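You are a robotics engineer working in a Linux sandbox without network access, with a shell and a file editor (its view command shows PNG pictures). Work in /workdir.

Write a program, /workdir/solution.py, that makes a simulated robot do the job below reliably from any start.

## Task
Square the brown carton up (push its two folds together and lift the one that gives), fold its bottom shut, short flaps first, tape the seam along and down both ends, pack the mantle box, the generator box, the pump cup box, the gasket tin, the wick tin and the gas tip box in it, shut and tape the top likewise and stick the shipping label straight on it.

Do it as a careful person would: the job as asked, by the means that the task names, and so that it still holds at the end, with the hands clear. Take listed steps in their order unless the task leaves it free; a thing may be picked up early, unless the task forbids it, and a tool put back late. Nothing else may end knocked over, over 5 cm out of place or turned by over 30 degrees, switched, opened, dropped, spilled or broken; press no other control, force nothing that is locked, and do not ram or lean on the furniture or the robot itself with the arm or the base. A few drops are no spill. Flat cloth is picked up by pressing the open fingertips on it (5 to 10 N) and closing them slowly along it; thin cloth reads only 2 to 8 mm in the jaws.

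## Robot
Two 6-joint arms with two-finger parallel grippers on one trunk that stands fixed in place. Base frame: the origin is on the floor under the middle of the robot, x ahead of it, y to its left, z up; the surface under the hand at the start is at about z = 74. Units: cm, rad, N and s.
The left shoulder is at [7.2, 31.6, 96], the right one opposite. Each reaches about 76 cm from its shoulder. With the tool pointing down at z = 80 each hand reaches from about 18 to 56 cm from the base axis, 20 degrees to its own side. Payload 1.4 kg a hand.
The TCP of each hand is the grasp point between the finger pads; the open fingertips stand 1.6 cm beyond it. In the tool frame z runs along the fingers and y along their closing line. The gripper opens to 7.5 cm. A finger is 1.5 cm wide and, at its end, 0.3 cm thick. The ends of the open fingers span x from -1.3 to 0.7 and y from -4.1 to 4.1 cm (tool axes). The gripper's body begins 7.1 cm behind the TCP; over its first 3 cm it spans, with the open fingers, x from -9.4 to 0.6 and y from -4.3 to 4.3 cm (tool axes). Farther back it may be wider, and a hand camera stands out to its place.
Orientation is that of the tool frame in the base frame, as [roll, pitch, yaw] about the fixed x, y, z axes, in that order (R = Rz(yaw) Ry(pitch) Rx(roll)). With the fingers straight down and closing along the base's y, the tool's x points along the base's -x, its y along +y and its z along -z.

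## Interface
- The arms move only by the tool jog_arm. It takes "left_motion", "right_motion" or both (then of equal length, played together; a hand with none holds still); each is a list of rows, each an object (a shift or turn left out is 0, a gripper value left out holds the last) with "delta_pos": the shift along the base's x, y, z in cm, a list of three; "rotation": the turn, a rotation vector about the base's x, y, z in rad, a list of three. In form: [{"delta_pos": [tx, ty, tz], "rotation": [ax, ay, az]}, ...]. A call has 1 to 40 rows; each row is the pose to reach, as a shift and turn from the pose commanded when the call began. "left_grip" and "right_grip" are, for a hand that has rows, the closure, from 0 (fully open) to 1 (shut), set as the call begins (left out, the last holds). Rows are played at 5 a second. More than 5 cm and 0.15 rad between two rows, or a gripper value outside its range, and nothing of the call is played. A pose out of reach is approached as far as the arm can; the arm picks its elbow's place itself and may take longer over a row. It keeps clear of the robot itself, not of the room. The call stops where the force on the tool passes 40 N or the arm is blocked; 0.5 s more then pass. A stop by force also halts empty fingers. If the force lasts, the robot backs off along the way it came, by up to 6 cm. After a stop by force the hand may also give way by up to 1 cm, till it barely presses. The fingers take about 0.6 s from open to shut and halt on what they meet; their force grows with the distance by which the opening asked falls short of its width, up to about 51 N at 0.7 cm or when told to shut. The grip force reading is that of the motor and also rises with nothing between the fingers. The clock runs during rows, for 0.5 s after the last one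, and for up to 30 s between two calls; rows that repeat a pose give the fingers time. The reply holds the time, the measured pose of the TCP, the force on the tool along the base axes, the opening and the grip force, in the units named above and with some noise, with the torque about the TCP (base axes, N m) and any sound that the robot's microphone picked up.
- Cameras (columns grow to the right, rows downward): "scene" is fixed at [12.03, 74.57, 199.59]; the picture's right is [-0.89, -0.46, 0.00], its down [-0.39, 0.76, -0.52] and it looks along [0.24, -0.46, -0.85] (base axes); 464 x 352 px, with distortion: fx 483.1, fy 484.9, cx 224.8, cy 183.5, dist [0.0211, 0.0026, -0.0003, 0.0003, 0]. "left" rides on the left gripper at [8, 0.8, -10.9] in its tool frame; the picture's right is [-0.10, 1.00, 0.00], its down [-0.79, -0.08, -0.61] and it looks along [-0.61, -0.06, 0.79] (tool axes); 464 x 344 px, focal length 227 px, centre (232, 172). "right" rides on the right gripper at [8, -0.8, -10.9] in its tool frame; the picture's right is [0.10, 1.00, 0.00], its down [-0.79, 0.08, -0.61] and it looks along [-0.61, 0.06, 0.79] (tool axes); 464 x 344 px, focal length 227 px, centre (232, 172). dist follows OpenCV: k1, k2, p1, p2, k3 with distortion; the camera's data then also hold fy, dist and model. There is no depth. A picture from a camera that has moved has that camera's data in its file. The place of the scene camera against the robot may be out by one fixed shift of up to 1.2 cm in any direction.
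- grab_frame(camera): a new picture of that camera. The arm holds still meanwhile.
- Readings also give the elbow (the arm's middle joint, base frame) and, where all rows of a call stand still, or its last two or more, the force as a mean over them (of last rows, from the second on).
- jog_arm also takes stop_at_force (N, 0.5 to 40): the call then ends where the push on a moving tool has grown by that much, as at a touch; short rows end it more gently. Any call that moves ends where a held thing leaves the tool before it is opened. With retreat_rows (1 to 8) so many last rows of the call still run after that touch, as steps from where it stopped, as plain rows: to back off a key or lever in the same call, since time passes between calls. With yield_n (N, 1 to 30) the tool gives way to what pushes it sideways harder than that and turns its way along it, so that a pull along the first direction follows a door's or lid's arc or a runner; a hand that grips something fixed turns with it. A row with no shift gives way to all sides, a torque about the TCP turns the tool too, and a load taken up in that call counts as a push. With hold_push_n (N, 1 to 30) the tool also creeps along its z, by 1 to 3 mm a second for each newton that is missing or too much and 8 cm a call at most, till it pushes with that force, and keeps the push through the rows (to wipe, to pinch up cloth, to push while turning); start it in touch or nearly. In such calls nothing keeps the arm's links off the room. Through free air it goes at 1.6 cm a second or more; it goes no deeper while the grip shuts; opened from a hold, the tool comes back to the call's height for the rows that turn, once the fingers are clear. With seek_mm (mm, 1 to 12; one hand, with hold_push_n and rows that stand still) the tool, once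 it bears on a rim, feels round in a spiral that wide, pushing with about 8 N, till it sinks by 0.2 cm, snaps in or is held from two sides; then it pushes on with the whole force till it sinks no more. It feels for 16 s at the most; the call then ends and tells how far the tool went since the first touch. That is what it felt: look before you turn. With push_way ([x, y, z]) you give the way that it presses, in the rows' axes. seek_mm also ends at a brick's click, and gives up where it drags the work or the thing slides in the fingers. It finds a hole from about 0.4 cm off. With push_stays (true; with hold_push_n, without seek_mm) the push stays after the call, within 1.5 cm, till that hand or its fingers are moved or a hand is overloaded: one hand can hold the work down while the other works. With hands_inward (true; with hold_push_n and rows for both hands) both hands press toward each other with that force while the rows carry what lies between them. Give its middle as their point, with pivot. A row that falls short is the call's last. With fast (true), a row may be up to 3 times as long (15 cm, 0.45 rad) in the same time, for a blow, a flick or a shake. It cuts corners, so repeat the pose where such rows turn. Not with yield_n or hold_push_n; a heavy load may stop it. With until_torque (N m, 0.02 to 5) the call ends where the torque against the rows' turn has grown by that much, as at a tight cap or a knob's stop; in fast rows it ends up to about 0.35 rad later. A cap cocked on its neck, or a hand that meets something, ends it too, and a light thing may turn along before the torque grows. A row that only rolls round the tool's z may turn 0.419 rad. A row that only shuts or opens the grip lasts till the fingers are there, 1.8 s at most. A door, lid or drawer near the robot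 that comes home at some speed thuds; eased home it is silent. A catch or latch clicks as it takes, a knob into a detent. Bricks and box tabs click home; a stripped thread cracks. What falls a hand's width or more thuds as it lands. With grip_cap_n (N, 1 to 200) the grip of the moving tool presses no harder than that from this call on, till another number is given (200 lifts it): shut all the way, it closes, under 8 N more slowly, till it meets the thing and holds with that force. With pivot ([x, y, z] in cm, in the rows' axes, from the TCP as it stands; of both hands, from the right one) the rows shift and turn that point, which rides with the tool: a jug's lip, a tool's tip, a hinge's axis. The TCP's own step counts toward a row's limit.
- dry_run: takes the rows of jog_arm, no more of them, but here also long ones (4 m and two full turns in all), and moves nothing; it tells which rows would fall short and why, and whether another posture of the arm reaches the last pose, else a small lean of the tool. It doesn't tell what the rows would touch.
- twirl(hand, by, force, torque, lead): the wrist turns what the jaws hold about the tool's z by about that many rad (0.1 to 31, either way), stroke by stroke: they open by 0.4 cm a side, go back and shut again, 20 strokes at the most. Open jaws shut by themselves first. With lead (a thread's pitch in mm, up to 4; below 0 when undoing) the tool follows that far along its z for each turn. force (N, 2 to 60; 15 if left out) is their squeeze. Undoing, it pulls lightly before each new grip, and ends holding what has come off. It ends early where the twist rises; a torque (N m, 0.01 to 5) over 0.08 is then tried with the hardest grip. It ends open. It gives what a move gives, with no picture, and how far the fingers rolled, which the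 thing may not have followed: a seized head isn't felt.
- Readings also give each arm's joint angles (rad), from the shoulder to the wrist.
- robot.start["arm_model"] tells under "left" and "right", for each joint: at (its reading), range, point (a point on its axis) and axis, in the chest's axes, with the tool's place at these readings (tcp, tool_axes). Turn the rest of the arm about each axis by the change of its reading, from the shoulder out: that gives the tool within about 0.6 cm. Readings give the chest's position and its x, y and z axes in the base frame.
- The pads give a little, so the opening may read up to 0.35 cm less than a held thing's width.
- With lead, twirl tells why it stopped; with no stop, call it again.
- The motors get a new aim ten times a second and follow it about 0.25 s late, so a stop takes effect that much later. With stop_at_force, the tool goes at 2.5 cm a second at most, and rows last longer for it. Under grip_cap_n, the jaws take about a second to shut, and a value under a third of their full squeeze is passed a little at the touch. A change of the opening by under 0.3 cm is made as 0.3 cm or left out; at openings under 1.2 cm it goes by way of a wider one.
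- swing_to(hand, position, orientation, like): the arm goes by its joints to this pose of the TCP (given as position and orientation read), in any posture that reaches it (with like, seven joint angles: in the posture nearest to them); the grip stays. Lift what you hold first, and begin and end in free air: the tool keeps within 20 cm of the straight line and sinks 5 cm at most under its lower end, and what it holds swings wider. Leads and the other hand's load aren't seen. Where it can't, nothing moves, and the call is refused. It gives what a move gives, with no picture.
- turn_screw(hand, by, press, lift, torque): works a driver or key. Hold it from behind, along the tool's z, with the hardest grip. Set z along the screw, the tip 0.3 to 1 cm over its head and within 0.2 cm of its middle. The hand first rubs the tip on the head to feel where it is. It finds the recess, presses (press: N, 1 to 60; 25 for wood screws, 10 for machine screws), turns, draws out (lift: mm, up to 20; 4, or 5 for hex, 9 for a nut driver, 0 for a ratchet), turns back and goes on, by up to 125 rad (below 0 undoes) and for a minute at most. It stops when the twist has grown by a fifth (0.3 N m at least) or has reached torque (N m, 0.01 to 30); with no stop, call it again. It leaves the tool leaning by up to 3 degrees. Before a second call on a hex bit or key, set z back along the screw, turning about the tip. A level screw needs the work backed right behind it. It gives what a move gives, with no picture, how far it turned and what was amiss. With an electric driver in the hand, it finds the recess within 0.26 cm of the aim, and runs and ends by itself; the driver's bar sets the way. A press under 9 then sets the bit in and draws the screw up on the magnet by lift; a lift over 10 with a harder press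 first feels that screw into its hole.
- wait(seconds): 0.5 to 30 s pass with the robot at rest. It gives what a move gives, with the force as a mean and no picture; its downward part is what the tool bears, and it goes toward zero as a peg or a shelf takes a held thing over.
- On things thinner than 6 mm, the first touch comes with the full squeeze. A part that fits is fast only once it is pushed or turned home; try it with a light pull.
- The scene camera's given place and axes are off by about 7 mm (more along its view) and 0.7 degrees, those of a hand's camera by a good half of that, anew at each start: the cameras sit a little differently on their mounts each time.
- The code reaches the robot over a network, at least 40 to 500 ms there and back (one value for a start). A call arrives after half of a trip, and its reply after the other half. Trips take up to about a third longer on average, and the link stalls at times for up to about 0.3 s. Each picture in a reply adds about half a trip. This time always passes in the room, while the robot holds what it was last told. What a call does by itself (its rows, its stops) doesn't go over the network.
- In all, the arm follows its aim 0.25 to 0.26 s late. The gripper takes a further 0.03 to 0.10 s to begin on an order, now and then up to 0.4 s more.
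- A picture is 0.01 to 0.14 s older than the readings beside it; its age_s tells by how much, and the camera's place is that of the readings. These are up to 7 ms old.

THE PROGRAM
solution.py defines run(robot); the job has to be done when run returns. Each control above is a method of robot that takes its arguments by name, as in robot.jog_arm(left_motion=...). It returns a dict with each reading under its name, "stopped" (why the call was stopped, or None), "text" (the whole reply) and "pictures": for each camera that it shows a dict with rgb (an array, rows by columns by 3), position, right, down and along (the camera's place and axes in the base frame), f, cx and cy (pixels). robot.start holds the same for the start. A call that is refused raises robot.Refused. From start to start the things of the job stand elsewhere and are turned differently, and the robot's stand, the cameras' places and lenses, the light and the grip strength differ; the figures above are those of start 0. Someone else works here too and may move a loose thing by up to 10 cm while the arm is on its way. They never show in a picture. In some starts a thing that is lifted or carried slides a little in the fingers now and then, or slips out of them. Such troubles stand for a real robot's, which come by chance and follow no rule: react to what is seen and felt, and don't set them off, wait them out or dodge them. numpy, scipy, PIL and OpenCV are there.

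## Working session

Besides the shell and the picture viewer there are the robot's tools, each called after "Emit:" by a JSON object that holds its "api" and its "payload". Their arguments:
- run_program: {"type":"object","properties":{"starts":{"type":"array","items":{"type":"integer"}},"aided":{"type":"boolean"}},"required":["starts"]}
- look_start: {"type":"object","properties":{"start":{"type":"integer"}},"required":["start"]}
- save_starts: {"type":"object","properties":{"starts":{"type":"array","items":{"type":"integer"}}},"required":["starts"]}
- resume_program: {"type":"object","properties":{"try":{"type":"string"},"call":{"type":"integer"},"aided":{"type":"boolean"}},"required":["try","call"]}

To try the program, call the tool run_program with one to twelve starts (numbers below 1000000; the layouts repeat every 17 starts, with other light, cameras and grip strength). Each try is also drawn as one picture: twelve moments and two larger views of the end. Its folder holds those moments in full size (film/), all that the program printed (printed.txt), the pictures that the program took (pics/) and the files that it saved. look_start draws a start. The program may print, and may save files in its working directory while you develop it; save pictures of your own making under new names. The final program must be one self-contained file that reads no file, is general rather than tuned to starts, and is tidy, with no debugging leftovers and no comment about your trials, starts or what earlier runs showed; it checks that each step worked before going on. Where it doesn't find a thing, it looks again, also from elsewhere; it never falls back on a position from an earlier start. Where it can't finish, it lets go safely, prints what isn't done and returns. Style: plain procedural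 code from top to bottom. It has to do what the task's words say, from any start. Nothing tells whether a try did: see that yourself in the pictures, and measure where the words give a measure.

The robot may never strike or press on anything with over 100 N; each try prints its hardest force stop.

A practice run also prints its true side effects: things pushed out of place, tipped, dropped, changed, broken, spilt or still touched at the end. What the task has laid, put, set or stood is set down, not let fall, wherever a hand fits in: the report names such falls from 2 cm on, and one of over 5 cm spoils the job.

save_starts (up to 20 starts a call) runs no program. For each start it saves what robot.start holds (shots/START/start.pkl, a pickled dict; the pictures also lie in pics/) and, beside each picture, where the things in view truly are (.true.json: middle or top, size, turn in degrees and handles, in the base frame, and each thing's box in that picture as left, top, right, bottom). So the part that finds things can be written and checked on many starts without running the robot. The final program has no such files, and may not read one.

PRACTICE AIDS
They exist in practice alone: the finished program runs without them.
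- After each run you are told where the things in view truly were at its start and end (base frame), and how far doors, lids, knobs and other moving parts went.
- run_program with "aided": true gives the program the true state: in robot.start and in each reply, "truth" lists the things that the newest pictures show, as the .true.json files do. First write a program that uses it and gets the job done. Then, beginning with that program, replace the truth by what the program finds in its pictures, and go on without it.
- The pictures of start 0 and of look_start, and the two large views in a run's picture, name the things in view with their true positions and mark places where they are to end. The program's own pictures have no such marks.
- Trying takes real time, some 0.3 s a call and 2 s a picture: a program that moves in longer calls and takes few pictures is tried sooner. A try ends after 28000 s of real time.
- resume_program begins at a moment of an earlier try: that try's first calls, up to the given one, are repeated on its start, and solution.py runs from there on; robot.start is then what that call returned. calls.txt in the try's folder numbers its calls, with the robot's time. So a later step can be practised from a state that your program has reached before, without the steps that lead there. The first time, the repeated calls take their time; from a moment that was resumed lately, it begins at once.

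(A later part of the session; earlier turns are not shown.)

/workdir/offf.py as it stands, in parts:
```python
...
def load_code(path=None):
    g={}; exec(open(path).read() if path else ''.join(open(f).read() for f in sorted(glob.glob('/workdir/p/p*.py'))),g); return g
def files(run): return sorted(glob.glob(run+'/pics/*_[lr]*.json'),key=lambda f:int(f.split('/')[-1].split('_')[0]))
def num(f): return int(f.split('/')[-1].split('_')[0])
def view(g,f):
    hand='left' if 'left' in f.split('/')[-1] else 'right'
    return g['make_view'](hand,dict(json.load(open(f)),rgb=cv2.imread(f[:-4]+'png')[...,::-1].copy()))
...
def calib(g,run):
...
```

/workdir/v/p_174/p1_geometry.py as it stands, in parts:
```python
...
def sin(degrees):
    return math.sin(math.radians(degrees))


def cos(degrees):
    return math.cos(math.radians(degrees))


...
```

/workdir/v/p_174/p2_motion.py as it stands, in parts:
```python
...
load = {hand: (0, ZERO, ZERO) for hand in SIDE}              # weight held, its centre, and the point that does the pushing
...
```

```bash
cd /workdir && cat > an48.py <<'EOF'
from offf import *
import sys
g=load_code()
def ev(place,side,angle,V,rim):
    corners,faces=g['open_carton'](rim)(np.where(np.arange(8)==4+side,angle,place)); face=faces[4+side]
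    spots=g['spots_along'](corners,list(zip(face[1:],face[2:]+face[:1])),48)
    return g['support'](corners[None],faces,spots,V,'tan',2)[0]
res={}
for run in sys.argv[2:]:
    calib(g,run); fs=files(run)[24:]
    P=[np.array(json.load(open(f))['position']) for f in fs]; L=['left' in f.split('/')[-1] for f in fs]
    close=[i for i in range(len(fs)) if L[i] and P[i][0]<19.5 and abs(P[i][1])<12 and P[i][2]<106]
    bottom=[i for i in close if P[i][2]>99]; top=[i for i in close if P[i][2]<=99]
    items=[i for i in range(bottom[-1]+1,top[0]) if L[i] and P[i][1]>8 and P[i][2]<106 and (i+1==len(fs) or L[i+1])]
    pairs=[i for i in range(items[-1]+1,top[0]) if L[i] and not L[i+1]]
    after=[j for i,j in zip(pairs,pairs[1:]) if 14<=num(fs[j])-num(fs[i])<=20][:2]
    out=[]
    for side,j in zip((1,0),after):
        V=[view(g,fs[j]),view(g,fs[j+1])]
        x,s=g['best_fit'](g['open_carton'](84.3),[np.r_[xx,yy,aa,0,66 if side else 88,88,0,0] for xx,yy,aa in ((41,-5,6),(45,-3,8),(41,-1,14))],(2,2,4,1.5,3,3,3,3),V,'tan',20)
        E=np.array([ev(x,side,a,V,84.3) for a in range(60,157,3)]); A=np.arange(60,157,3); res[run[-3:],side]=(x,E,fs[j],fs[j+1])
        lv,dp=(A>=75)&(A<=99),A>=111
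        out.append('%s %d s%.2f level %d %.2f deep %d %.2f'%('FN'[side],num(fs[j]),s,A[lv][E[lv].argmax()],E[lv].max(),A[dp][E[dp].argmax()],E[dp].max()))
    print(run[-3:],' | '.join(out),flush=True)
pickle.dump(res,open(sys.argv[1],'wb'))
EOF
(OMP_NUM_THREADS=1 python3 an48.py /tmp/e1.pkl runs/175_start* runs/172_start31[2-5] > /tmp/a1.txt 2>&1 &  OMP_NUM_THREADS=1 python3 an48.py /tmp/e2.pkl runs/164_start* runs/165_start* runs/174* > /tmp/a2.txt 2>&1; wait); cat /tmp/a1.txt /tmp/a2.txt
python3 - <<'EOF'
import glob,pickle,numpy as np
for r in sorted(glob.glob('runs/1[4-6]*_start*')):
    try: L=pickle.load(open(r+'/dev.pkl','rb'))['looks']
    except Exception: continue
    got={}
    for l in L:
        T=l['truth']
        if 'brown carton' in T and 'pack' in l['stage']:
            c=T['brown carton']; a=np.radians(c['yaw']); ah=np.array([np.cos(a),np.sin(a)])
            for k in ('mantle box','generator box','gasket tin','gas tip box','wick tin','pump cup box'):
                if k in T:
                    d=np.array(T[k]['centre'][:2])-c['centre'][:2]
                    if abs(d@ah)<11 and -15<d@[-ah[1],ah[0]]<0 and T[k]['centre'][2]<81: got[k]=d@ah
    if 'mantle box' in got: print(r[5:],' '.join('%s %.1f'%(k[:5],v) for k,v in sorted(got.items())))
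EOF
```

```text
401 N 394 s0.30 level 84 0.31 deep 156 0.03 | F 410 s0.31 level 96 0.30 deep 156 0.03
402 N 376 s0.22 level 75 -0.02 deep 138 0.19 | F 392 s0.20 level 90 0.30 deep 138 0.06
403 N 393 s0.25 level 81 0.28 deep 156 0.03 | F 409 s0.25 level 90 0.32 deep 111 -0.06
404 N 386 s0.28 level 78 0.28 deep 156 0.09 | F 402 s0.27 level 84 0.35 deep 147 -0.03
405 N 388 s0.25 level 78 0.28 deep 156 0.02 | F 405 s0.25 level 84 0.33 deep 147 -0.06
406 N 377 s0.27 level 78 0.25 deep 156 0.04 | F 394 s0.27 level 90 0.32 deep 111 -0.01
407 N 399 s0.25 level 75 0.25 deep 156 0.01 | F 415 s0.25 level 84 0.31 deep 123 -0.07
408 N 386 s0.27 level 78 0.32 deep 156 0.03 | F 402 s0.26 level 87 0.36 deep 111 -0.07
409 N 378 s0.28 level 81 0.29 deep 111 0.03 | F 395 s0.27 level 96 0.30 deep 111 0.06
312 N 377 s0.25 level 78 0.30 deep 156 0.03 | F 393 s0.26 level 87 0.34 deep 111 -0.05
313 N 422 s0.28 level 78 0.28 deep 156 0.05 | F 438 s0.28 level 84 0.33 deep 111 -0.07
314 N 376 s0.23 level 75 0.28 deep 156 0.04 | F 392 s0.24 level 87 0.29 deep 111 -0.05
315 N 376 s0.30 level 81 0.29 deep 156 0.02 | F 394 s0.31 level 90 0.33 deep 156 0.00
300 N 376 s0.23 level 81 0.30 deep 156 0.04 | F 392 s0.24 level 87 0.33 deep 141 -0.05
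301 N 395 s0.25 level 75 0.26 deep 156 0.06 | F 411 s0.27 level 87 0.34 deep 111 -0.04
302 N 374 s0.23 level 75 0.23 deep 156 0.08 | F 391 s0.26 level 87 0.30 deep 111 -0.04
303 N 376 s0.23 level 78 0.27 deep 156 0.06 | F 392 s0.24 level 81 0.32 deep 135 -0.02
304 N 426 s0.23 level 81 0.27 deep 156 0.02 | F 443 s0.24 level 90 0.30 deep 111 -0.05
305 N 386 s0.25 level 75 0.27 deep 156 0.04 | F 403 s0.26 level 87 0.31 deep 111 -0.05
306 N 377 s0.25 level 78 0.30 deep 156 0.02 | F 394 s0.25 level 87 0.34 deep 111 -0.05
307 N 380 s0.27 level 81 0.24 deep 156 0.07 | F 397 s0.27 level 93 0.33 deep 111 0.02
308 N 393 s0.27 level 75 0.24 deep 156 0.04 | F 409 s0.29 level 90 0.32 deep 111 -0.04
309 N 376 s0.28 level 75 0.28 deep 156 0.05 | F 392 s0.28 level 84 0.34 deep 111 -0.06
310 N 379 s0.24 level 84 0.29 deep 156 0.03 | F 396 s0.26 level 90 0.30 deep 111 -0.04
311 N 376 s0.24 level 75 0.22 deep 156 0.09 | F 392 s0.25 level 90 0.31 deep 138 -0.07
316 N 388 s0.31 level 84 0.35 deep 114 0.02 | F 404 s0.31 level 93 0.32 deep 156 0.05
140_start11 gas t 4.7 gaske 4.5 gener -2.4 mantl -1.7 pump  -0.6 wick  0.3
140_start12 gas t 5.8 gaske 4.9 gener -2.6 mantl -2.8 pump  -1.8 wick  -0.5
140_start13 gas t 5.4 gaske 5.2 gener -2.5 mantl -2.4 pump  -0.7 wick  0.2
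140_start14 gas t 5.7 gaske 4.2 gener -2.5 mantl -1.9 pump  -0.8 wick  -0.1
140_start15 gas t 5.5 gaske 4.7 gener -2.0 mantl -1.9 pump  -0.8 wick  -0.0
140_start16 gas t 5.6 gaske 5.0 gener -2.4 mantl -1.8 pump  -0.9 wick  -0.1
143_start30 gas t 4.5 gaske 4.9 gener -2.3 mantl -2.2 pump  -0.8 wick  -0.3
143_start33 gas t 4.8 gener -2.7 mantl -1.9 pump  -0.7 wick  0.2
143_start37 gas t 4.1 gaske 4.5 gener -2.6 mantl -2.0 pump  -0.9 wick  -0.4
143_start38 gas t 4.4 gaske 4.5 gener -2.6 mantl -1.6 pump  -0.6 wick  -0.8
143_start39 gas t 4.4 gaske 4.8 gener -2.5 mantl -1.3 pump  -0.6 wick  -0.2
143_start40 gas t 4.0 gaske 4.5 gener -2.7 mantl -1.9 pump  -0.8 wick  -0.1
143_start41 gas t 4.3 gaske 4.1 gener -2.6 mantl -1.9 pump  -0.5 wick  -0.3
143_start42 gas t 4.6 gaske 4.9 gener -2.4 mantl -1.6 pump  -0.6 wick  -0.3
149_start43 gas t 4.3 gaske 4.5 gener -2.3 mantl -1.9 pump  -0.9 wick  -0.1
149_start45 gas t 4.5 gaske 4.7 gener -2.3 mantl -1.4 pump  -0.6 wick  -0.5
149_start46 gas t 4.5 gaske 4.4 gener -2.4 mantl -2.5 pump  -0.6 wick  -0.6
149_start48 gas t 4.1 gaske 4.9 mantl -1.9 pump  -1.4 wick  -0.3
149_start49 gas t 4.5 gaske 4.6 gener -2.4 mantl -1.8 pump  -0.7 wick  -0.5
149_start51 gas t 4.8 gaske 4.7 gener -2.9 mantl -1.6 pump  -0.4 wick  -0.2
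149_start52 gas t 4.6 gaske 4.3 gener -3.1 mantl -1.9 pump  -0.6 wick  -0.4
152_start45 gas t 4.5 gaske 4.7 gener -2.3 mantl -1.5 pump  -0.5 wick  -0.4
153_start45 gas t 4.7 gaske 4.6 gener -2.0 mantl -1.6 pump  -0.5 wick  -0.1
155_start107 gas t 3.9 gaske 4.7 gener -2.9 mantl -1.5 pump  -0.7 wick  -0.6
156_start108 gas t 4.2 gaske 5.2 gener -2.5 mantl -2.1 pump  -0.9 wick  -0.5
156_start109 gas t 4.3 gaske 4.1 gener -2.7 mantl -2.0 pump  -1.1 wick  -0.6
156_start110 gas t 4.4 gaske 4.9 gener -2.7 mantl -2.1 pump  -0.6 wick  -0.1
156_start111 gas t 4.4 gener -2.4 mantl -1.7 pump  -0.8 wick  -0.1
156_start112 gas t 4.2 gener -2.5 mantl -1.9 pump  -1.3 wick  -0.8
156_start113 gas t 4.5 gaske 4.5 gener -2.2 mantl -1.7 pump  -0.7 wick  -0.3
156_start114 gas t 4.4 gaske 4.7 gener -3.1 mantl -2.0 pump  0.4 wick  -0.1
156_start115 gas t 4.5 gaske 4.9 gener -2.1 mantl -1.9 pump  -0.5 wick  -0.3
158_start118 gener -2.4 mantl -1.8
```

```bash
cd /workdir && ls p && wc -l p/* solution.py && cmp solution.py v/final_174.py && cat p/p7_fold.py
```

```text
p1_geometry.py
p2_motion.py
p3_views.py
p4_fit.py
p5_things.py
p6_job.py
p7_fold.py
p8_tape.py
p8b_fetch.py
p9_pack.py
pa_label.py
pz_run.py
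   197 p/p1_geometry.py
   204 p/p2_motion.py
   166 p/p3_views.py
   178 p/p4_fit.py
    87 p/p5_things.py
   271 p/p6_job.py
   237 p/p7_fold.py
   282 p/p8_tape.py
   162 p/p8b_fetch.py
   276 p/p9_pack.py
    74 p/pa_label.py
    46 p/pz_run.py
  2170 solution.py
  4350 total


# ---------------------------------------------------------------- folding the flaps

FAR, NEAR, LEFT, RIGHT = range(4)
BOTTOM_UP, UPRIGHT = 91.65, 84.3          # height of the upper creases


def see_carton(spread=(1.5, 1.5, 5, 1.5, 3, 3, 3, 3), hands=SIDE):
    """Look where the standing carton is and how its flaps stand."""
    model, views = open_carton(known['rim'], min(known['carton'][4 + LEFT:]) > 80), []
    for offset in (vec(-15, 24, 26), vec(-22, 20, 32), vec(-6, 27, 28)):
        views += watch(frame(known['carton'], known['rim'])[0], hands, offset)
        place, score = fit(model, known['carton'], spread, views, 'tan', 24)
        if score < 0.2:
            starts = [known['carton'] + np.r_[x, y, np.zeros(6)] for x in (-7, 0, 7) for y in (-7, 0, 7)]
            rough = best_fit(model, starts, np.maximum(spread, (3, 3, 10, 0, 0, 0, 0, 0)), views, 'tan', 20)[0]
            place, score = best_fit(model, [place, rough], spread, views, 'tan', 24)
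        if score > 0.165 - 0.02 * (len(views) / len(hands) - 1):
            known['carton'] = place
            return views
    raise Trouble('the carton is not to be seen')


def see_flap(side, expected):
    """Look how far a flap that was just worked on stands folded."""
    def evidence(angle):
        corners, faces = open_carton(known['rim'])(np.where(np.arange(8) == 4 + side, angle, known['carton']))
        face = faces[4 + side]
        spots = spots_along(corners, list(zip(face[1:], face[2:] + face[:1])), 48)
        return support(corners[None], faces, spots, views, 'tan', 2)[0] + 0.06 * (angle > expected - 12)

    before, known['carton'][4 + side] = known['carton'][4 + side], expected
    views = see_carton()
    known['carton'][4 + side] = max(np.arange(before, min(expected + 32, 96), 3), key=evidence)


def folding_place():
    """Near where the carton will be taped, with its near wall on the table."""
    ahead = max(0, known['table edge'] - 30)
    return free_place(rectangle(25, 17), vec(41.5 + ahead, -6 + ahead, 6), 1)


def off_place(place, tolerance):
    """Whether the carton stands too far from a place."""
    return (np.abs(known['carton'][:3] - place) > tolerance).any()


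def is_loose():
    """Whether the carton is still a bare tube, whose walls shear easily."""
    return known['rim'] == BOTTOM_UP and known['carton'][4:].max() < 20


def hinge(side, place=None):
    """The middle of a flap's crease, and the outward normal of the wall under it."""
    place = known['carton'] if place is None else place
    middle, ahead, left = frame(place, known['rim'])
    across, sign = direction(place[2] + 90 + place[3]), 1 if side in (FAR, LEFT) else -1
    if side in (FAR, NEAR):
        return middle + sign * (HALF_LENGTH + CARD / 2) * ahead - CARD * Z, sign * cross(across, Z)
    return middle + sign * (HALF_WIDTH + CARD / 2) * across, sign * left


def on_arc(side, angle, radius, off=0):
    """A point on a flap that is folded by the angle, or so far off its outer face."""
    crease, out = hinge(side)
    return crease + radius * (Z * cos(angle) - out * sin(angle)) + off * (out * cos(angle) + Z * sin(angle))


def lead(sides, places):
    """Take the carton by upright flaps, one for each hand, and lead it through the places."""
    def edge(hand, place, up=0):
        crease, out = hinge(sides[hand], place)
        along = cross(out, Z) * (1 if sides[hand] == LEFT else -1)
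        back = 3 if sides[hand] == NEAR else 0
        p = crease + (6.4 + up) * Z - (back + 0.5 * up) * along
        options = [(p, tool(tilted(along, pitch), -along)) for pitch in range(20 + 3 * back, 56, 3)]
        return max(options, key=lambda option: min(margin(hand, *option), 0.08))

    start = known['carton']
    swing({hand: [edge(hand, start, 6) if hand in sides else parked(hand)] for hand in SIDE}, jaws=dict.fromkeys(sides, 5))
    move({hand: [edge(hand, start)] for hand in sides}, step=0.8)
    move({hand: [edge(hand, start)] for hand in sides}, jaws=dict.fromkeys(sides, 0), hold=4, grip_cap_n=200)
    if all(grips(hand) for hand in sides):
        move({hand: [edge(hand, place, 0.3) for place in places] for hand in sides}, step=0.7, angle=0.04, hold=2)
        way = np.linspace(places[-1], start[:4], 21)
        reached = min(way, key=lambda place: sum(np.linalg.norm(edge(hand, place, 0.3)[0] - aim[hand][0]) for hand in sides))
        known['carton'] = np.r_[reached, start[4:]]
    move({hand: [edge(hand, known['carton'])] for hand in sides}, jaws=dict.fromkeys(sides, 3), hold=3)
    move({hand: [edge(hand, known['carton'], 6)] for hand in sides})
    see_carton((1.2, 1.2, 4, 7 if is_loose() else 1, 4, 4, 5, 5))


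def carry_to(place):
    _, y, angle, shear = known['carton'][:4]
    lead({'right': LEFT} if angle > 50 else {'left': LEFT} if y + place[1] > -4 else {'right': RIGHT}, [np.r_[place, shear]])


def true_up():
    """Work the walls to and fro till they stay square, at the place where the flaps are folded."""
    for _ in range(6):
        if off_place(folding_place(), (6, 6, 18)):
            carry_to(folding_place())
        if abs(known['carton'][3]) < 4 and not off_place(folding_place(), (3, 3, 9)):
            return
        past = 13 if known['carton'][3] < 2 else -13
        lead({'left': NEAR, 'right': RIGHT}, [np.r_[folding_place(), shear] for shear in (past, 0)])
    raise Trouble('the carton does not stay square')


def brace(hand, side, gap=0, up=0, force=0, place=None):
    """Fingertips against a wall, just under its crease."""
    crease, out = hinge(side, place)
    own = direction(heading(out) + 90) * np.sign(direction(heading(out) + 90)[1]) * SIDE[hand]
    if side == FAR:
        R, normal = tool(out - 0.28 * own - Z, -out), unit(out + Z)
        return leaning(hand, crease - 1.5 * own + 2.1 * R[:, 2] + (0.8 + gap) * normal + up * Z, R, -0.8 * force * normal)
    if side == NEAR:
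        R, p = tool(-1.1 * out - 0.2 * own - Z, own), crease + (0.4 + gap) * out + (up - 1) * Z
    else:
        R, p = tool(-(1.5 if known['rim'] == BOTTOM_UP else 1.2) * out + 0.05 * up * X - Z, -Z), crease + (0.4 + gap) * out + (up - 1.8) * Z
    return leaning(hand, p + 0.4 * up * SIDE[hand] * Y, R, -force * out)


def slide_to(place):
    """Clamp the long walls and slide the carton."""
    def clamp(where, gap=0, up=0, force=0):
        return lambda hand: brace(hand, LEFT if hand == 'left' else RIGHT, gap, up, force, where)

    start, goal = known['carton'], np.r_[place, known['carton'][3:]]
    swing({hand: [clamp(start, 2.5, 11)(hand)] for hand in SIDE}, jaws=dict.fromkeys(SIDE, 6))
    both(clamp(start, 2.5), step=2)
    both(clamp(start), clamp(start, 0, 0, 4), clamp(goal, 0, 0, 4), clamp(goal), step=0.5, angle=0.03, hold=2)
    both(clamp(goal, 2.5), clamp(goal, 2.5, 11))
    known['carton'] = goal
    see_carton()


def fold_far_flap():
    """The left hand bears on the flap's edge and then on its face, while the right backs the near wall."""
    _, ahead, left = frame(known['carton'])

    def pull(angle):
        return np.interp(angle, [30, 50, 70, 90], [0, 2.4, 1.6, 0])

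    def finger(angle, up=0, share=1):
        z = unit(np.interp(angle, [0, 40, 90], [0.95, 0.9, 0.35]) * ahead - 0.45 * left - Z)
        R, force = tool(z, left), -share * (np.interp(angle, [0, 10, 30, 60, 90, 110], [7, 8, 6, 4.5, 5.5, 7]) * Z + pull(angle) * ahead)
        if angle <= 40:
            return on_arc(FAR, angle, FLAP) + z + 0.4 * R[:, 1] * np.sign(R[2, 1]) + up * Z, R, force
        return leaning('left', on_arc(FAR, angle, np.interp(angle, [80, 120], [5.7, 5]), 0.4) + up * Z, R, force)

    swing({'right': [brace('right', NEAR, 3, 11)], 'left': [finger(0, 5, 0)]}, jaws=dict.fromkeys(SIDE, 0))
    move({'right': [brace('right', NEAR, 2.5), brace('right', NEAR)], 'left': [finger(0, 4, 0), finger(0, 3, 0)]}, step=1.3)
    angles = range(0, 121, 10)
    move({'left': [finger(0, 0, 0)] + [finger(angle) for angle in angles],
          'right': [brace('right', NEAR, force=0.8 * pull(angle)) for angle in (0, *angles)]}, step=0.6, hold=2)
    move({'left': [finger(100, 0, 0.4), finger(90, 0, 0), finger(80, 4, 0), finger(60, 9, 0)],
          'right': [brace('right', NEAR, gap, up) for gap, up in ((1, 0), (2, 0), (4, 5), (4, 11))]}, step=1.5)


def fold_flap(side):
    """One hand pushes the flap over while the other backs the opposite wall."""
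    long = side != NEAR
    hand, other = ('left', 'right') if side == LEFT else ('right', 'left')
    crease, out = hinge(side)
    if long:                       # a level finger keeps its hold on the flap, so that the carton cannot tip
        way, camera = direction(-76 * SIDE[hand]), 0.6 * X - Z
        strokes = [(-0.5, 5, 82, 1, 0), (0.8, 5, 82, 7.5, 3.5), (2.5, 4.9, 80, 7, 4), (4, 4.3, 68, 4.5, 4.5), (4.9, 2.6, 52, 1.5, 5.5),
                   (5.2, -0.4, 36, 0, 6.5)]
    else:
        way, camera = unit(0.4 * Y - out), out
        strokes = [(-0.5, 6.2, 57, 1, 0), (0.8, 6.2, 57, 5.5, 0.3), (2.8, 5.5, 54, 5, 1.3), (4.3, 4.4, 50, 3.4, 2.6),
                   (5, 2.6, 45, 1.1, 4.1), (5.2, 0.4, 38, 0, 4.9)]

    def finger(inward, up, pitch, push=0, press=0):
        return leaning(hand, crease - inward * out + up * Z, tool(tilted(way, pitch), camera), -push * out - press * Z)

    def backing(gap, up=0, push=0):
        return brace(other, side ^ 1, gap, up, 0.9 * push)

    swing({hand: [finger(-4, 11, 55)], other: [backing(2.5, 11)]}, jaws={hand: 0, other: 6 if long else 0})
    move({hand: [finger(-3, *strokes[0][1:3])], other: [backing(2.5)]}, step=2)
    move({hand: [finger(*stroke) for stroke in strokes],
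          other: [backing(gap, 0, stroke[3]) for stroke, gap in zip(strokes, (0, 0, 0, 0, 1, 2))]}, step=0.6, angle=0.05, hold=2)
    move({hand: [finger(5, 2, 40), finger(2.5, 5.5, 45), finger(-1, 11, 45)], other: [backing(2.5, up) for up in (0, 2, 11)]}, step=1.5)


def crease_flap(side):
    """Pinch a folded short flap against its own wall, so that it springs back no higher than level."""
    crease, out = hinge(side)
    left = frame(known['carton'])[2]

    def jaws(depth, inward, force=0):
        p, R, _ = leaning('right', crease - 3.6 * left - depth * Z, tool(-Z - 0.06 * left, -left))
        slant = max(depth, 0) * (R[:, 2] @ out) / -R[2, 2]
        return p + (0.7 * slant - inward) * out, R, -force * Z

    swing({'right': [jaws(-11, 1.3)], 'left': [parked('left')]}, jaws={'right': 5.2})
    go('right', jaws(-5, 1.3))
    for depth, inward, opening in ((-1.2, 1.3, 5.2), (-1.2, 1.1, 6.4), (2.4, 1.1, 6.4), (2.4, 1.1, 4.4), (4.9, 1.2, 4.4), (4.9, 0.8, 2)):
        go('right', jaws(depth, inward, 2.5), jaws=opening, step=0.6, hold=2)
    for depth, opening in ((4.6, 4.6), (3.4, 5.6), (1.8, 6.6), (-2, OPEN)):
        go('right', aim['right'][:2], jaws(depth, 1.3), jaws=opening, step=0.4)
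    go('right', jaws(-11, 1.3))


def fold_flaps():
    """Short flaps first. Each step is chosen from how the flaps are seen to stand."""
    for _ in range(24):
        angles = known['carton'][4:]
        untouched = max(angles[LEFT], angles[RIGHT]) < 20
        creased = min(angles[FAR], angles[NEAR]) >= 74
        wanted = taping_place() - (1.1, 0, 0.5) if creased else folding_place()      # the long flaps push it on a little
        if untouched and off_place(wanted, (1.2, 1.5, 3) if creased else (3, 3, 9)):
            carry_to(wanted)
            continue
        for side, least, expected, work in ((FAR, 40, 70, lambda _: fold_far_flap()), (NEAR, 35, 50, fold_flap),
                                            (NEAR, 74 * untouched, 88, crease_flap), (FAR, 74 * untouched, 88, crease_flap),
                                            (LEFT, 38, 50, fold_flap), (RIGHT, 38, 50, fold_flap)):
            if angles[side] < least:
                work(side)
                see_flap(side, expected)
                break
        else:
            return
        if is_loose():                                                              # a flap jams between walls that are askew
            see_carton((1.5, 1.5, 5, 7, 3, 3, 3, 3))
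            true_up()
        if side == LEFT and known['carton'][4 + LEFT] < 20:                         # it has jammed on a short flap
            crease_flap(FAR)
            see_carton()
            crease_flap(NEAR)
            see_carton()
    raise Trouble('the flaps do not fold')
```

```bash
cd /workdir && cat p/p9_pack.py && cat p/pz_run.py && cat mkres.py && cat b1.py
```

```text
# ---------------------------------------------------------------- turning the carton over and packing it

# Per item: where the hand lets go in the carton (along, to the left, height, pitch) and how far beyond the item's middle it grips.
# The ends stay low, because the short flaps swing down into the carton when they are creased.
SLOTS = {'mantle box': (-0.4, 2.4, 78.1, 0, 1.7), 'generator box': (-0.4, -3, 78.1, 0, 2.4), 'pump cup box': (-0.5, -2.9, 80, 0, 0.5),
         'gasket tin': (4.7, 3.2, 77.8, 24, 0), 'wick tin': (-0.5, 2.6, 80.6, 0, 0), 'gas tip box': (4.1, -3.3, 77.8, 24, 0)}
FRAGILE = {'mantle box'}


def packing_place():
    """Where the left hand can stand upright inside the carton."""
    y = free_place(rectangle(25, 17), vec(42, 4, 0), 2)[1]
    return free_place(rectangle(25, 17), vec(max(42 + 0.5 * (y - 4), known['table edge'] + 6.5), y, 0), 2)


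def clamp(p, angle, spin, gap=0, force=0):
    """Level fingers on both long walls, with p between them. They spin about their length as the carton tips."""
    def waypoint(hand):
        toe = np.interp(spin, (0, 80), (0.05 if hand == 'left' else 0.3, 0.24))
        R, out = tool(toe * X - SIDE[hand] * Y - 0.165 * Z, turn(Y, 70 + spin) @ X), direction(angle + 90 * SIDE[hand])
        return tipped(p + (7.95 + gap) * out, R, -force * out)
    return waypoint


def bring_on_end(way):
    """Clamp the carton at the first of the places (point, heading, spin), lead it through them and leave it standing on its end."""
    end = vec(52.8, end_place()[1], 91.6)
    both(clamp(*way[0], 2), step=2)
    both(clamp(*way[0]), clamp(*way[0], 0, 5), step=0.6, hold=2)
    both(*[clamp(*place, 0, 5) for place in way[1:] + [(end, 0, 90)]], step=0.7, angle=0.05, hold=2)
    both(clamp(end, 0, 90), clamp(end, 0, 90, 3), clamp(end + vec(-4.8, 0, 7.4), 0, 70, 7), step=1)
    known['on end'] = end_place()


def end_place():
    return vec(50.6, free_place(rectangle(20, 17), vec(47, 0, 0))[1], 0)


def tip_over():
    """Clamp the long walls near their near end, lift that end and lead it on till the carton stands on its far end."""
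    middle, ahead, _ = frame(known['carton'], 88.8)
    start, angle = middle - 6.5 * ahead, known['carton'][2]
    swing({hand: [clamp(start + vec(3, 0, 8.2), angle, 0, 5)(hand)] for hand in SIDE}, jaws=dict.fromkeys(SIDE, 0), grip_cap_n=200)
    way = ((start[0], 88.8, 0, 0), (start[0] + 1.5, 93, 20, 0.2), (38.5, 97.7, 55, 0.7), (43, 97, 80, 1), (48, 95.2, 88, 1))
    bring_on_end([(vec(x, start[1] + part * (end_place()[1] - start[1]), z), (1 - part) * angle, spin) for x, z, spin, part in way])


def shift_on_end():
    middle, ahead, _ = frame(known['on end'], 91.6)
    start = middle + 2.2 * ahead, known['on end'][2], 90
    swing({hand: [clamp(start[0] + vec(-2, 0, 7.4), start[1], 70, 7)(hand)] for hand in SIDE}, jaws=dict.fromkeys(SIDE, 0))
    bring_on_end([start])


def see_on_end():
    """Whether the carton is seen to stand on its end."""
    corners, faces = open_carton(UPRIGHT)(np.zeros(8))
    model = placed(((corners - 79.2 * Z) @ turn(Y, -90).T + 85.3 * Z, faces + [[4, 5, 6, 7]]))
    views = []
    for offset in (vec(-22, 22, 22), vec(-24, 14, 28)):
        views += watch(frame(known['on end'], 88)[0] - 4 * X, SIDE, offset)
        place, score = best_fit(model, [known['on end'] + x * X for x in (-3, 0, 3)], [2, 1.5, 5], views, 'tan', 20)
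        if score > 0.16:
            known['on end'] = place
            return True
    return False


def take_top_flap():
    """Grip the left top flap of the carton that stands on its end. Tells whether that worked."""
    if (np.abs(known['on end'] - end_place()) > (2.5, 4, 10)).any():
        shift_on_end()
        return False
    middle, ahead, left = frame(known['on end'], 85.4)
    p, R = middle - 10.4 * ahead + 7.7 * left, tool(tilted(ahead, 82), -Z)
    before, above = (p - 4.8 * ahead + 0.7 * Z, R), (p - 5.5 * ahead + 9 * Z + left, turn(left, 18) @ R)
    swing({'left': [above], 'right': [parked('right')]}, jaws={'left': 4.2})
    go('left', before, (p, R), step=1, hold=2)
    grip('left', 0, hold=5)
    if width('left') > 0.12:
        return True
    go('left', before, above, jaws=4.2, step=1)
    return False


def set_upright():
    """Let the carton swing under the hand that holds its top flap, and set it down. Tells whether it has left its end."""
    def held(p, pitch):
        return p, tool(tilted(X, pitch), -X - Z)

    known['carton'], known['rim'] = np.r_[packing_place(), np.zeros(5)], UPRIGHT
    (p, R, _), end = aim['left'], frame(known['carton'], 89.7)[0] + 7.7 * Y
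    if go('left', (p + 3 * Z, R), held(vec(39, (p[1] + end[1]) / 2, 92), 55), held(vec(40.5, end[1] - 1, 94), 25),
          (end + 2.5 * Z, lean('left', *held(end + 2.5 * Z, 0), 0.04)), step=1, angle=0.05):
        go('left', (end - 0.4 * Z, lean('left', *held(end, -3), 0.04)), step=0.5, hold=2)
        grip('left', 3)
        go('left', held(end + 7 * Z, 15))
    else:                          # it has slipped, and fallen either onto its bottom or back onto its end
        p, R, _ = aim['left']
        known['on end'][:2] = known['carton'][:2] = (p + 5.5 * R[:, 2] - 7.7 * Y)[:2]
        known['on end'][0] += 4
        go('left', (p - 3 * R[:, 2] + 2 * Z, R), jaws=3)
        withdraw('left')
        if see_on_end():
            return False
    see_carton((2, 2, 5, 1, 4, 4, 4, 5))
    return True


def turn_over():
    for _ in range(3):
        tip_over()
        if see_on_end():
            break
        see_carton((3, 3, 8, 0.5, 0.1, 0.1, 0.1, 0.1))
    else:
        raise Trouble('the carton does not tip onto its end')
    if not any((attempt == 0 or see_on_end()) and take_top_flap() and set_upright() for attempt in range(7)):
        raise Trouble('the carton cannot be set upright')


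def carton_room(p, R):
    """How far the hand and its camera stay from the open carton."""
    middle, ahead, left = frame(known['carton'])
    points = p + ((HAND_CORNERS[:, None] + HAND_CORNERS) / 2) @ R.T
    return (np.abs((points - middle) @ np.array([ahead, left, Z]).T) - (HALF_LENGTH + CARD, HALF_WIDTH + CARD, UPRIGHT + FLAP)).max(2).min()


def grasp(name, room):
    """How to take an item with so much room from the carton, or half of it: the pose, and the width between the jaws."""
    _, length, breadth, _ = ORDER[name]
    wished, beyond = SLOTS[name][3:]
    turns = range(0, 360, 15 if 'tin' in name else 90 if length < 5.5 else 180)
    options = [(abs(pitch - wished) * (0.3 + length / 9) + 1.5 * abs(side) + 1.2 * abs(skew) + 9 * (quarter % 180 > 0) * (length > breadth),
                quarter, pitch, side, skew)
               for quarter in turns for pitch in range(-12, 49, 4) for side in range(-18, 19, 6) for skew in (0, -8, 8)]
    for least, (_, quarter, pitch, side, skew) in itertools.product((room, room / 2), sorted(options)):
        along, across = direction(known[name][2] + quarter + skew), breadth if quarter % 180 == 0 else length
        R = turn(along, side) @ tool(tilted(along, pitch), -along)
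        p = frame(known[name], BOARD + 1 + abs(sin(side)) * across / 3)[0] + beyond * along - 1.6 * R[2, 2] * Z + 0.3 * R[:, 0]
        if all(carton_room(q, R) > least and margin('left', q, R) > 0.07 for q in (p, p - 4 * R[:, 2])):
            return p, R, across
    return None


def see_item(name):
    """Look for an item all over the left half of the table."""
    views = []
    for target in (known[name], known['order board'], packing_place() + 16 * Y):
        views += watch(frame(target, BOARD)[0], ['left'], vec(-12, -3, 30))
        place, score = find_item(name, views, within(known[name], 14 + 16 * (len(views) - 1)) & ~inside(rectangle(25, 18), known['carton']))
        if score > least_score(name):
            known[name] = place
            return
    raise Trouble('the %s is not to be seen' % name)


def take_item(name):
    """Pick an item up; gives the pose that the hand took it at."""
    for room in (1.4, 1.4, 2.2, 3, 3, 1.4):
        plan = grasp(name, room)
        if not plan and not off_place(packing_place() - 4 * Y, (3, 2.5, 9)):
            raise Trouble('the %s is out of reach' % name)
        if not plan:
            carry_to(packing_place() - 4 * Y)
            continue
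        p, R, across = plan
        swing({'left': [over('left', p, R, 17), over('left', p, R, 11)], 'right': [parked('right')] * 2}, jaws={'left': OPEN}, hold=3)
        place, score = fit_item(name, [look('left')], known[name])
        if score < least_score(name):
            see_item(name)
            continue
        moved, known[name] = np.linalg.norm(place[:2] - known[name][:2]), place
        plan = grasp(name, room)
        if moved > 1.5 or not plan:
            continue
        p, R, across = plan
        swing({'left': [over('left', p, R, 10), over('left', p, R, 4)]}, jaws={'left': min(OPEN, across + 2.6)}, grip_cap_n=200)
        go('left', (p, R), step=0.8, hold=2)
        grip('left', 0, hold=8, grip_cap_n=14 if name in FRAGILE else 28)
        gripped = min(abs(width('left') - size) for size in ORDER[name][1:]) < 0.7
        if gripped and go('left', over('left', p, R, 4), over('left', p, R, 12), step=1.5):
            return p, R
        go('left', aim['left'], over('left', p, R, 11), jaws=OPEN, grip_cap_n=200, step=1)
    raise Trouble('the %s cannot be picked up' % name)


def dangles(name, p, R):
    """Whether a long item, taken at a pose, is seen to have swung down about the grip."""
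    colour, length, breadth, height = ORDER[name]
    if length < 6:
        return False
    corners, faces = placed(prism(rectangle(length, breadth), BOARD, BOARD + height))(known[name][:3])
    corners = (corners - p) @ R
    corners -= corners.mean(0) * Y
    view = dict(look('left'), camera=mounted('left'))

    def swung(x):
        return corners @ turn(Y, x[0]).T + x[1:], faces

    def overlap(x):
        outline = cv2.convexHull(project(view['camera'], swung(x)[0]).astype(np.int32))
        return (cv2.fillPoly(np.zeros_like(view['free']), [outline], 1) * (colour_map(view, colour) - 0.35)).sum()

    fits = [fit(swung, (angle, 0, 0, 0), [12, 0.3, 0.15, 0.35], [view], colour)[0] for angle in (0, -35, -70)]
    return abs(max(fits, key=overlap)[0]) > 30


def put_back(name, p, R):
    """Stand a dangling item's low end where it lay, and lay the item down about that end."""
    reach = ORDER[name][1] / 2 + SLOTS[name][4]
    along = -unit(level(R[:, 0]))
    arc = [p + reach * ((cos(angle) - 1) * along + sin(angle) * Z) for angle in range(60, -1, -15)]
    arc = [(point, lean('left', point, R, 0.07)) for point in [arc[0] + 5 * Z] + arc]
    go('left', *by_joints('left', aim['left'], beside_carton(), over('left', p, R, 17), arc[0]), step=2.2, angle=0.1)
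    go('left', *arc, step=0.6, hold=2)
    grip('left', OPEN, grip_cap_n=200)
    go('left', over('left', p, R, 11))


def in_carton(along, aside, height, pitch):
    """A pose of the left hand in or over the carton, pitched further where reaching there takes that.

    A pitched hand also leans sideways, which lets its fingers come nearer to the wall.
    """
    middle, ahead, left = frame(known['carton'])
    p = middle + along * ahead + aside * left + height * Z
    options = [(p, turn(ahead, 0.08 * pitch * aside) @ tool(tilted(ahead, angle), -ahead)) for angle in range(pitch, 45)]
    return max(options, key=lambda option: min(margin('left', *option), 0.06))


def beside_carton():
    return in_carton(-2, 17, 101, 0)


def stow(name, taken_at, R):
    """Lower the held item through the middle of the opening, where the hand fits, and let go of it in its slot.

    Tells whether it is in the carton. An item that hangs askew lands on its far edge and falls back, so it is let go farther on.
    """
    along, aside, height, pitch, _ = SLOTS[name]
    slant, entry = np.clip(math.degrees(math.asin(-R[2, 0])) - pitch, -10, 35), 0.2 + 0.163 * pitch
    along, height = along + 0.05 * slant, height + 0.02 * abs(slant) * (height > 79)
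    beyond = max(along, entry + 1.1) if pitch else along          # the far row comes down clear of the near one
    places = [(entry, aside / 2, z) for z in (100.5, 97, 94, 90, 87, 84)] + [(entry, aside, 83.3), ((entry + beyond) / 2, aside, 81.5)]
    for _ in range(3):
        way = [in_carton(*place, pitch) for place in places]
        if go('left', *by_joints('left', aim['left'], beside_carton()), way[0], step=2.2, angle=0.1, hold=1):
            if dangles(name, taken_at, R):
                put_back(name, taken_at, R)
                return False
            go('left', *way[1:], *[in_carton(end, aside, height, pitch) for end in (beyond, along)], step=0.8, angle=0.05, hold=2)
        p, (middle, ahead, left) = aim['left'][0], frame(known['carton'])
        over_opening = abs((p - middle) @ ahead) < 8 and abs((p - middle) @ left) < 5
        let_go = width('left') < 1.5 or over_opening and p[2] < height + 3
        if let_go:
            grip('left', min(OPEN, width('left') + 1), grip_cap_n=200)
        if over_opening:
            go('left', *[waypoint for waypoint in way[:0:-1] if waypoint[0][2] > p[2]], way[0], step=1.3, angle=0.07)
        see_carton((1, 1, 3, 0.5, 3, 3, 3, 3), SIDE if let_go else ['right'])
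        if let_go:
            return over_opening
        swing({'right': [parked('right')]})
    raise Trouble('the %s does not go into the carton' % name)


def pack():
    for name in ORDER:
        if off_place(packing_place(), (4, 6.5, 15)):
            carry_to(packing_place())
        if not any(stow(name, *take_item(name)) for _ in range(4)):
            raise Trouble('the %s keeps slipping from the fingers' % name)




# ---------------------------------------------------------------- the job

JOB = [('finding the things', [survey]),
       ('squaring the carton', [lay_out, hook_flap, square_up, stand_up, true_up]),
       ('folding the bottom shut', [fold_flaps]),
       ('taping the bottom', [tape_seam]),
       ('turning the carton over', [turn_over]),
       ('packing', [pack]),
       ('folding the top shut', [fold_flaps]),
       ('taping the top', [tape_seam]),
       ('sticking the label on', [take_label, stick_label, check_label]),
       ('putting the tape gun back', [check_gun])]


def let_go(hand):
    """Set down what the hand still holds, and take it clear."""
    p, R, _ = aim[hand]
    if hand == 'right' and holds_gun():
        go(hand, (p + 6 * Z, lean(hand, p + 6 * Z, R)))
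        put_gun()
    elif grips(hand):
        low = level(p) + min(p[2], BOARD + 2.5) * Z
        go(hand, (low, lean(hand, low, R)), step=0.5, stop_at_force=6)
    withdraw(hand)


def run(robot):
    link.update(robot=robot, reply=robot.start)
    for hand in SIDE:
        restart(hand)
    for done, (_, steps) in enumerate(JOB):
        try:
            for step in steps:
                step()
        except (Trouble, robot.Refused) as trouble:
            print('Stopped: %s. Not done: %s.' % (trouble, ', '.join(name for name, _ in JOB[done:])))
            break
    else:
        print('The carton is packed, taped and labelled.')
    for hand in SIDE:
        try:
            let_go(hand)
        except (Trouble, robot.Refused) as trouble:
            print('The %s hand could not be taken clear: %s.' % (hand, trouble))
"""python3 mkres.py run pic_no rim body.py : solution.py that resumes a final run with an offline-rebuilt state"""
import sys,base64,pickle,os
from offf import *
run,n,rim,body=sys.argv[1],int(sys.argv[2]),float(sys.argv[3]),sys.argv[4]
g=load_code(); c='v/res_%s_%d.pkl'%(run.split('/')[-1],n)
if not os.path.exists(c):
    calib(g,run)
    g['take_stock']([view(g,f) for f in [f for f in files(run) if num(f)>2][:24]])
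    V=[view(g,f) for f in files(run) if num(f) in (n,n+1)]
    x,s=g['best_fit'](g['open_carton'](rim),[np.r_[xx,-5,6,0,eval(sys.argv[5])] for xx in (41,44)],(2,2,4,1.5,6,6,4,4),V,'tan',24); print(x,s)
    g['known'].update(carton=x,rim=rim)
    pickle.dump({k:g[k] for k in KEYS+('known',)},open(c,'wb'))
src=''.join(open(f).read() for f in sorted(glob.glob('p/p*.py')))
src=src[:src.index('def run(robot):')]+'''
def start(robot):
    import pickle,base64
    for k,v in pickle.loads(base64.b64decode(%r)).items(): globals()[k].update(v)
    link.update(robot=robot, reply=robot.start)
    for hand in SIDE:
        restart(hand); realign(hand)
'''%base64.b64encode(open(c,'rb').read()).decode()+open(body).read()
open('solution.py','w').write(src)

def tell(tag):
    new={}
    for c in ('right','scene'):
        for t in link['robot'].grab_frame(camera=c)['truth']: new[t['name']]=t
    m,a,l=frame(known['carton'])
    s=' '.join('%s(%.1f %.1f %.1f t%d)'%(k[:4],(np.array(t['centre'])-m)@a,(np.array(t['centre'])-m)@l,t['centre'][2],t.get('tilt',0)) for k,t in sorted(new.items()) if k in ('mantle box','wick tin','pump cup box','brown carton','brown carton left top flap'))
    print(tag,s)

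def run(robot):
    start(robot)
    global go
    tell('0')
    plain=go
    def go(*a,**k):
        r=plain(*a,**k); tell('w%.1f'%width('right')); return r
    crease_flap(NEAR)
```

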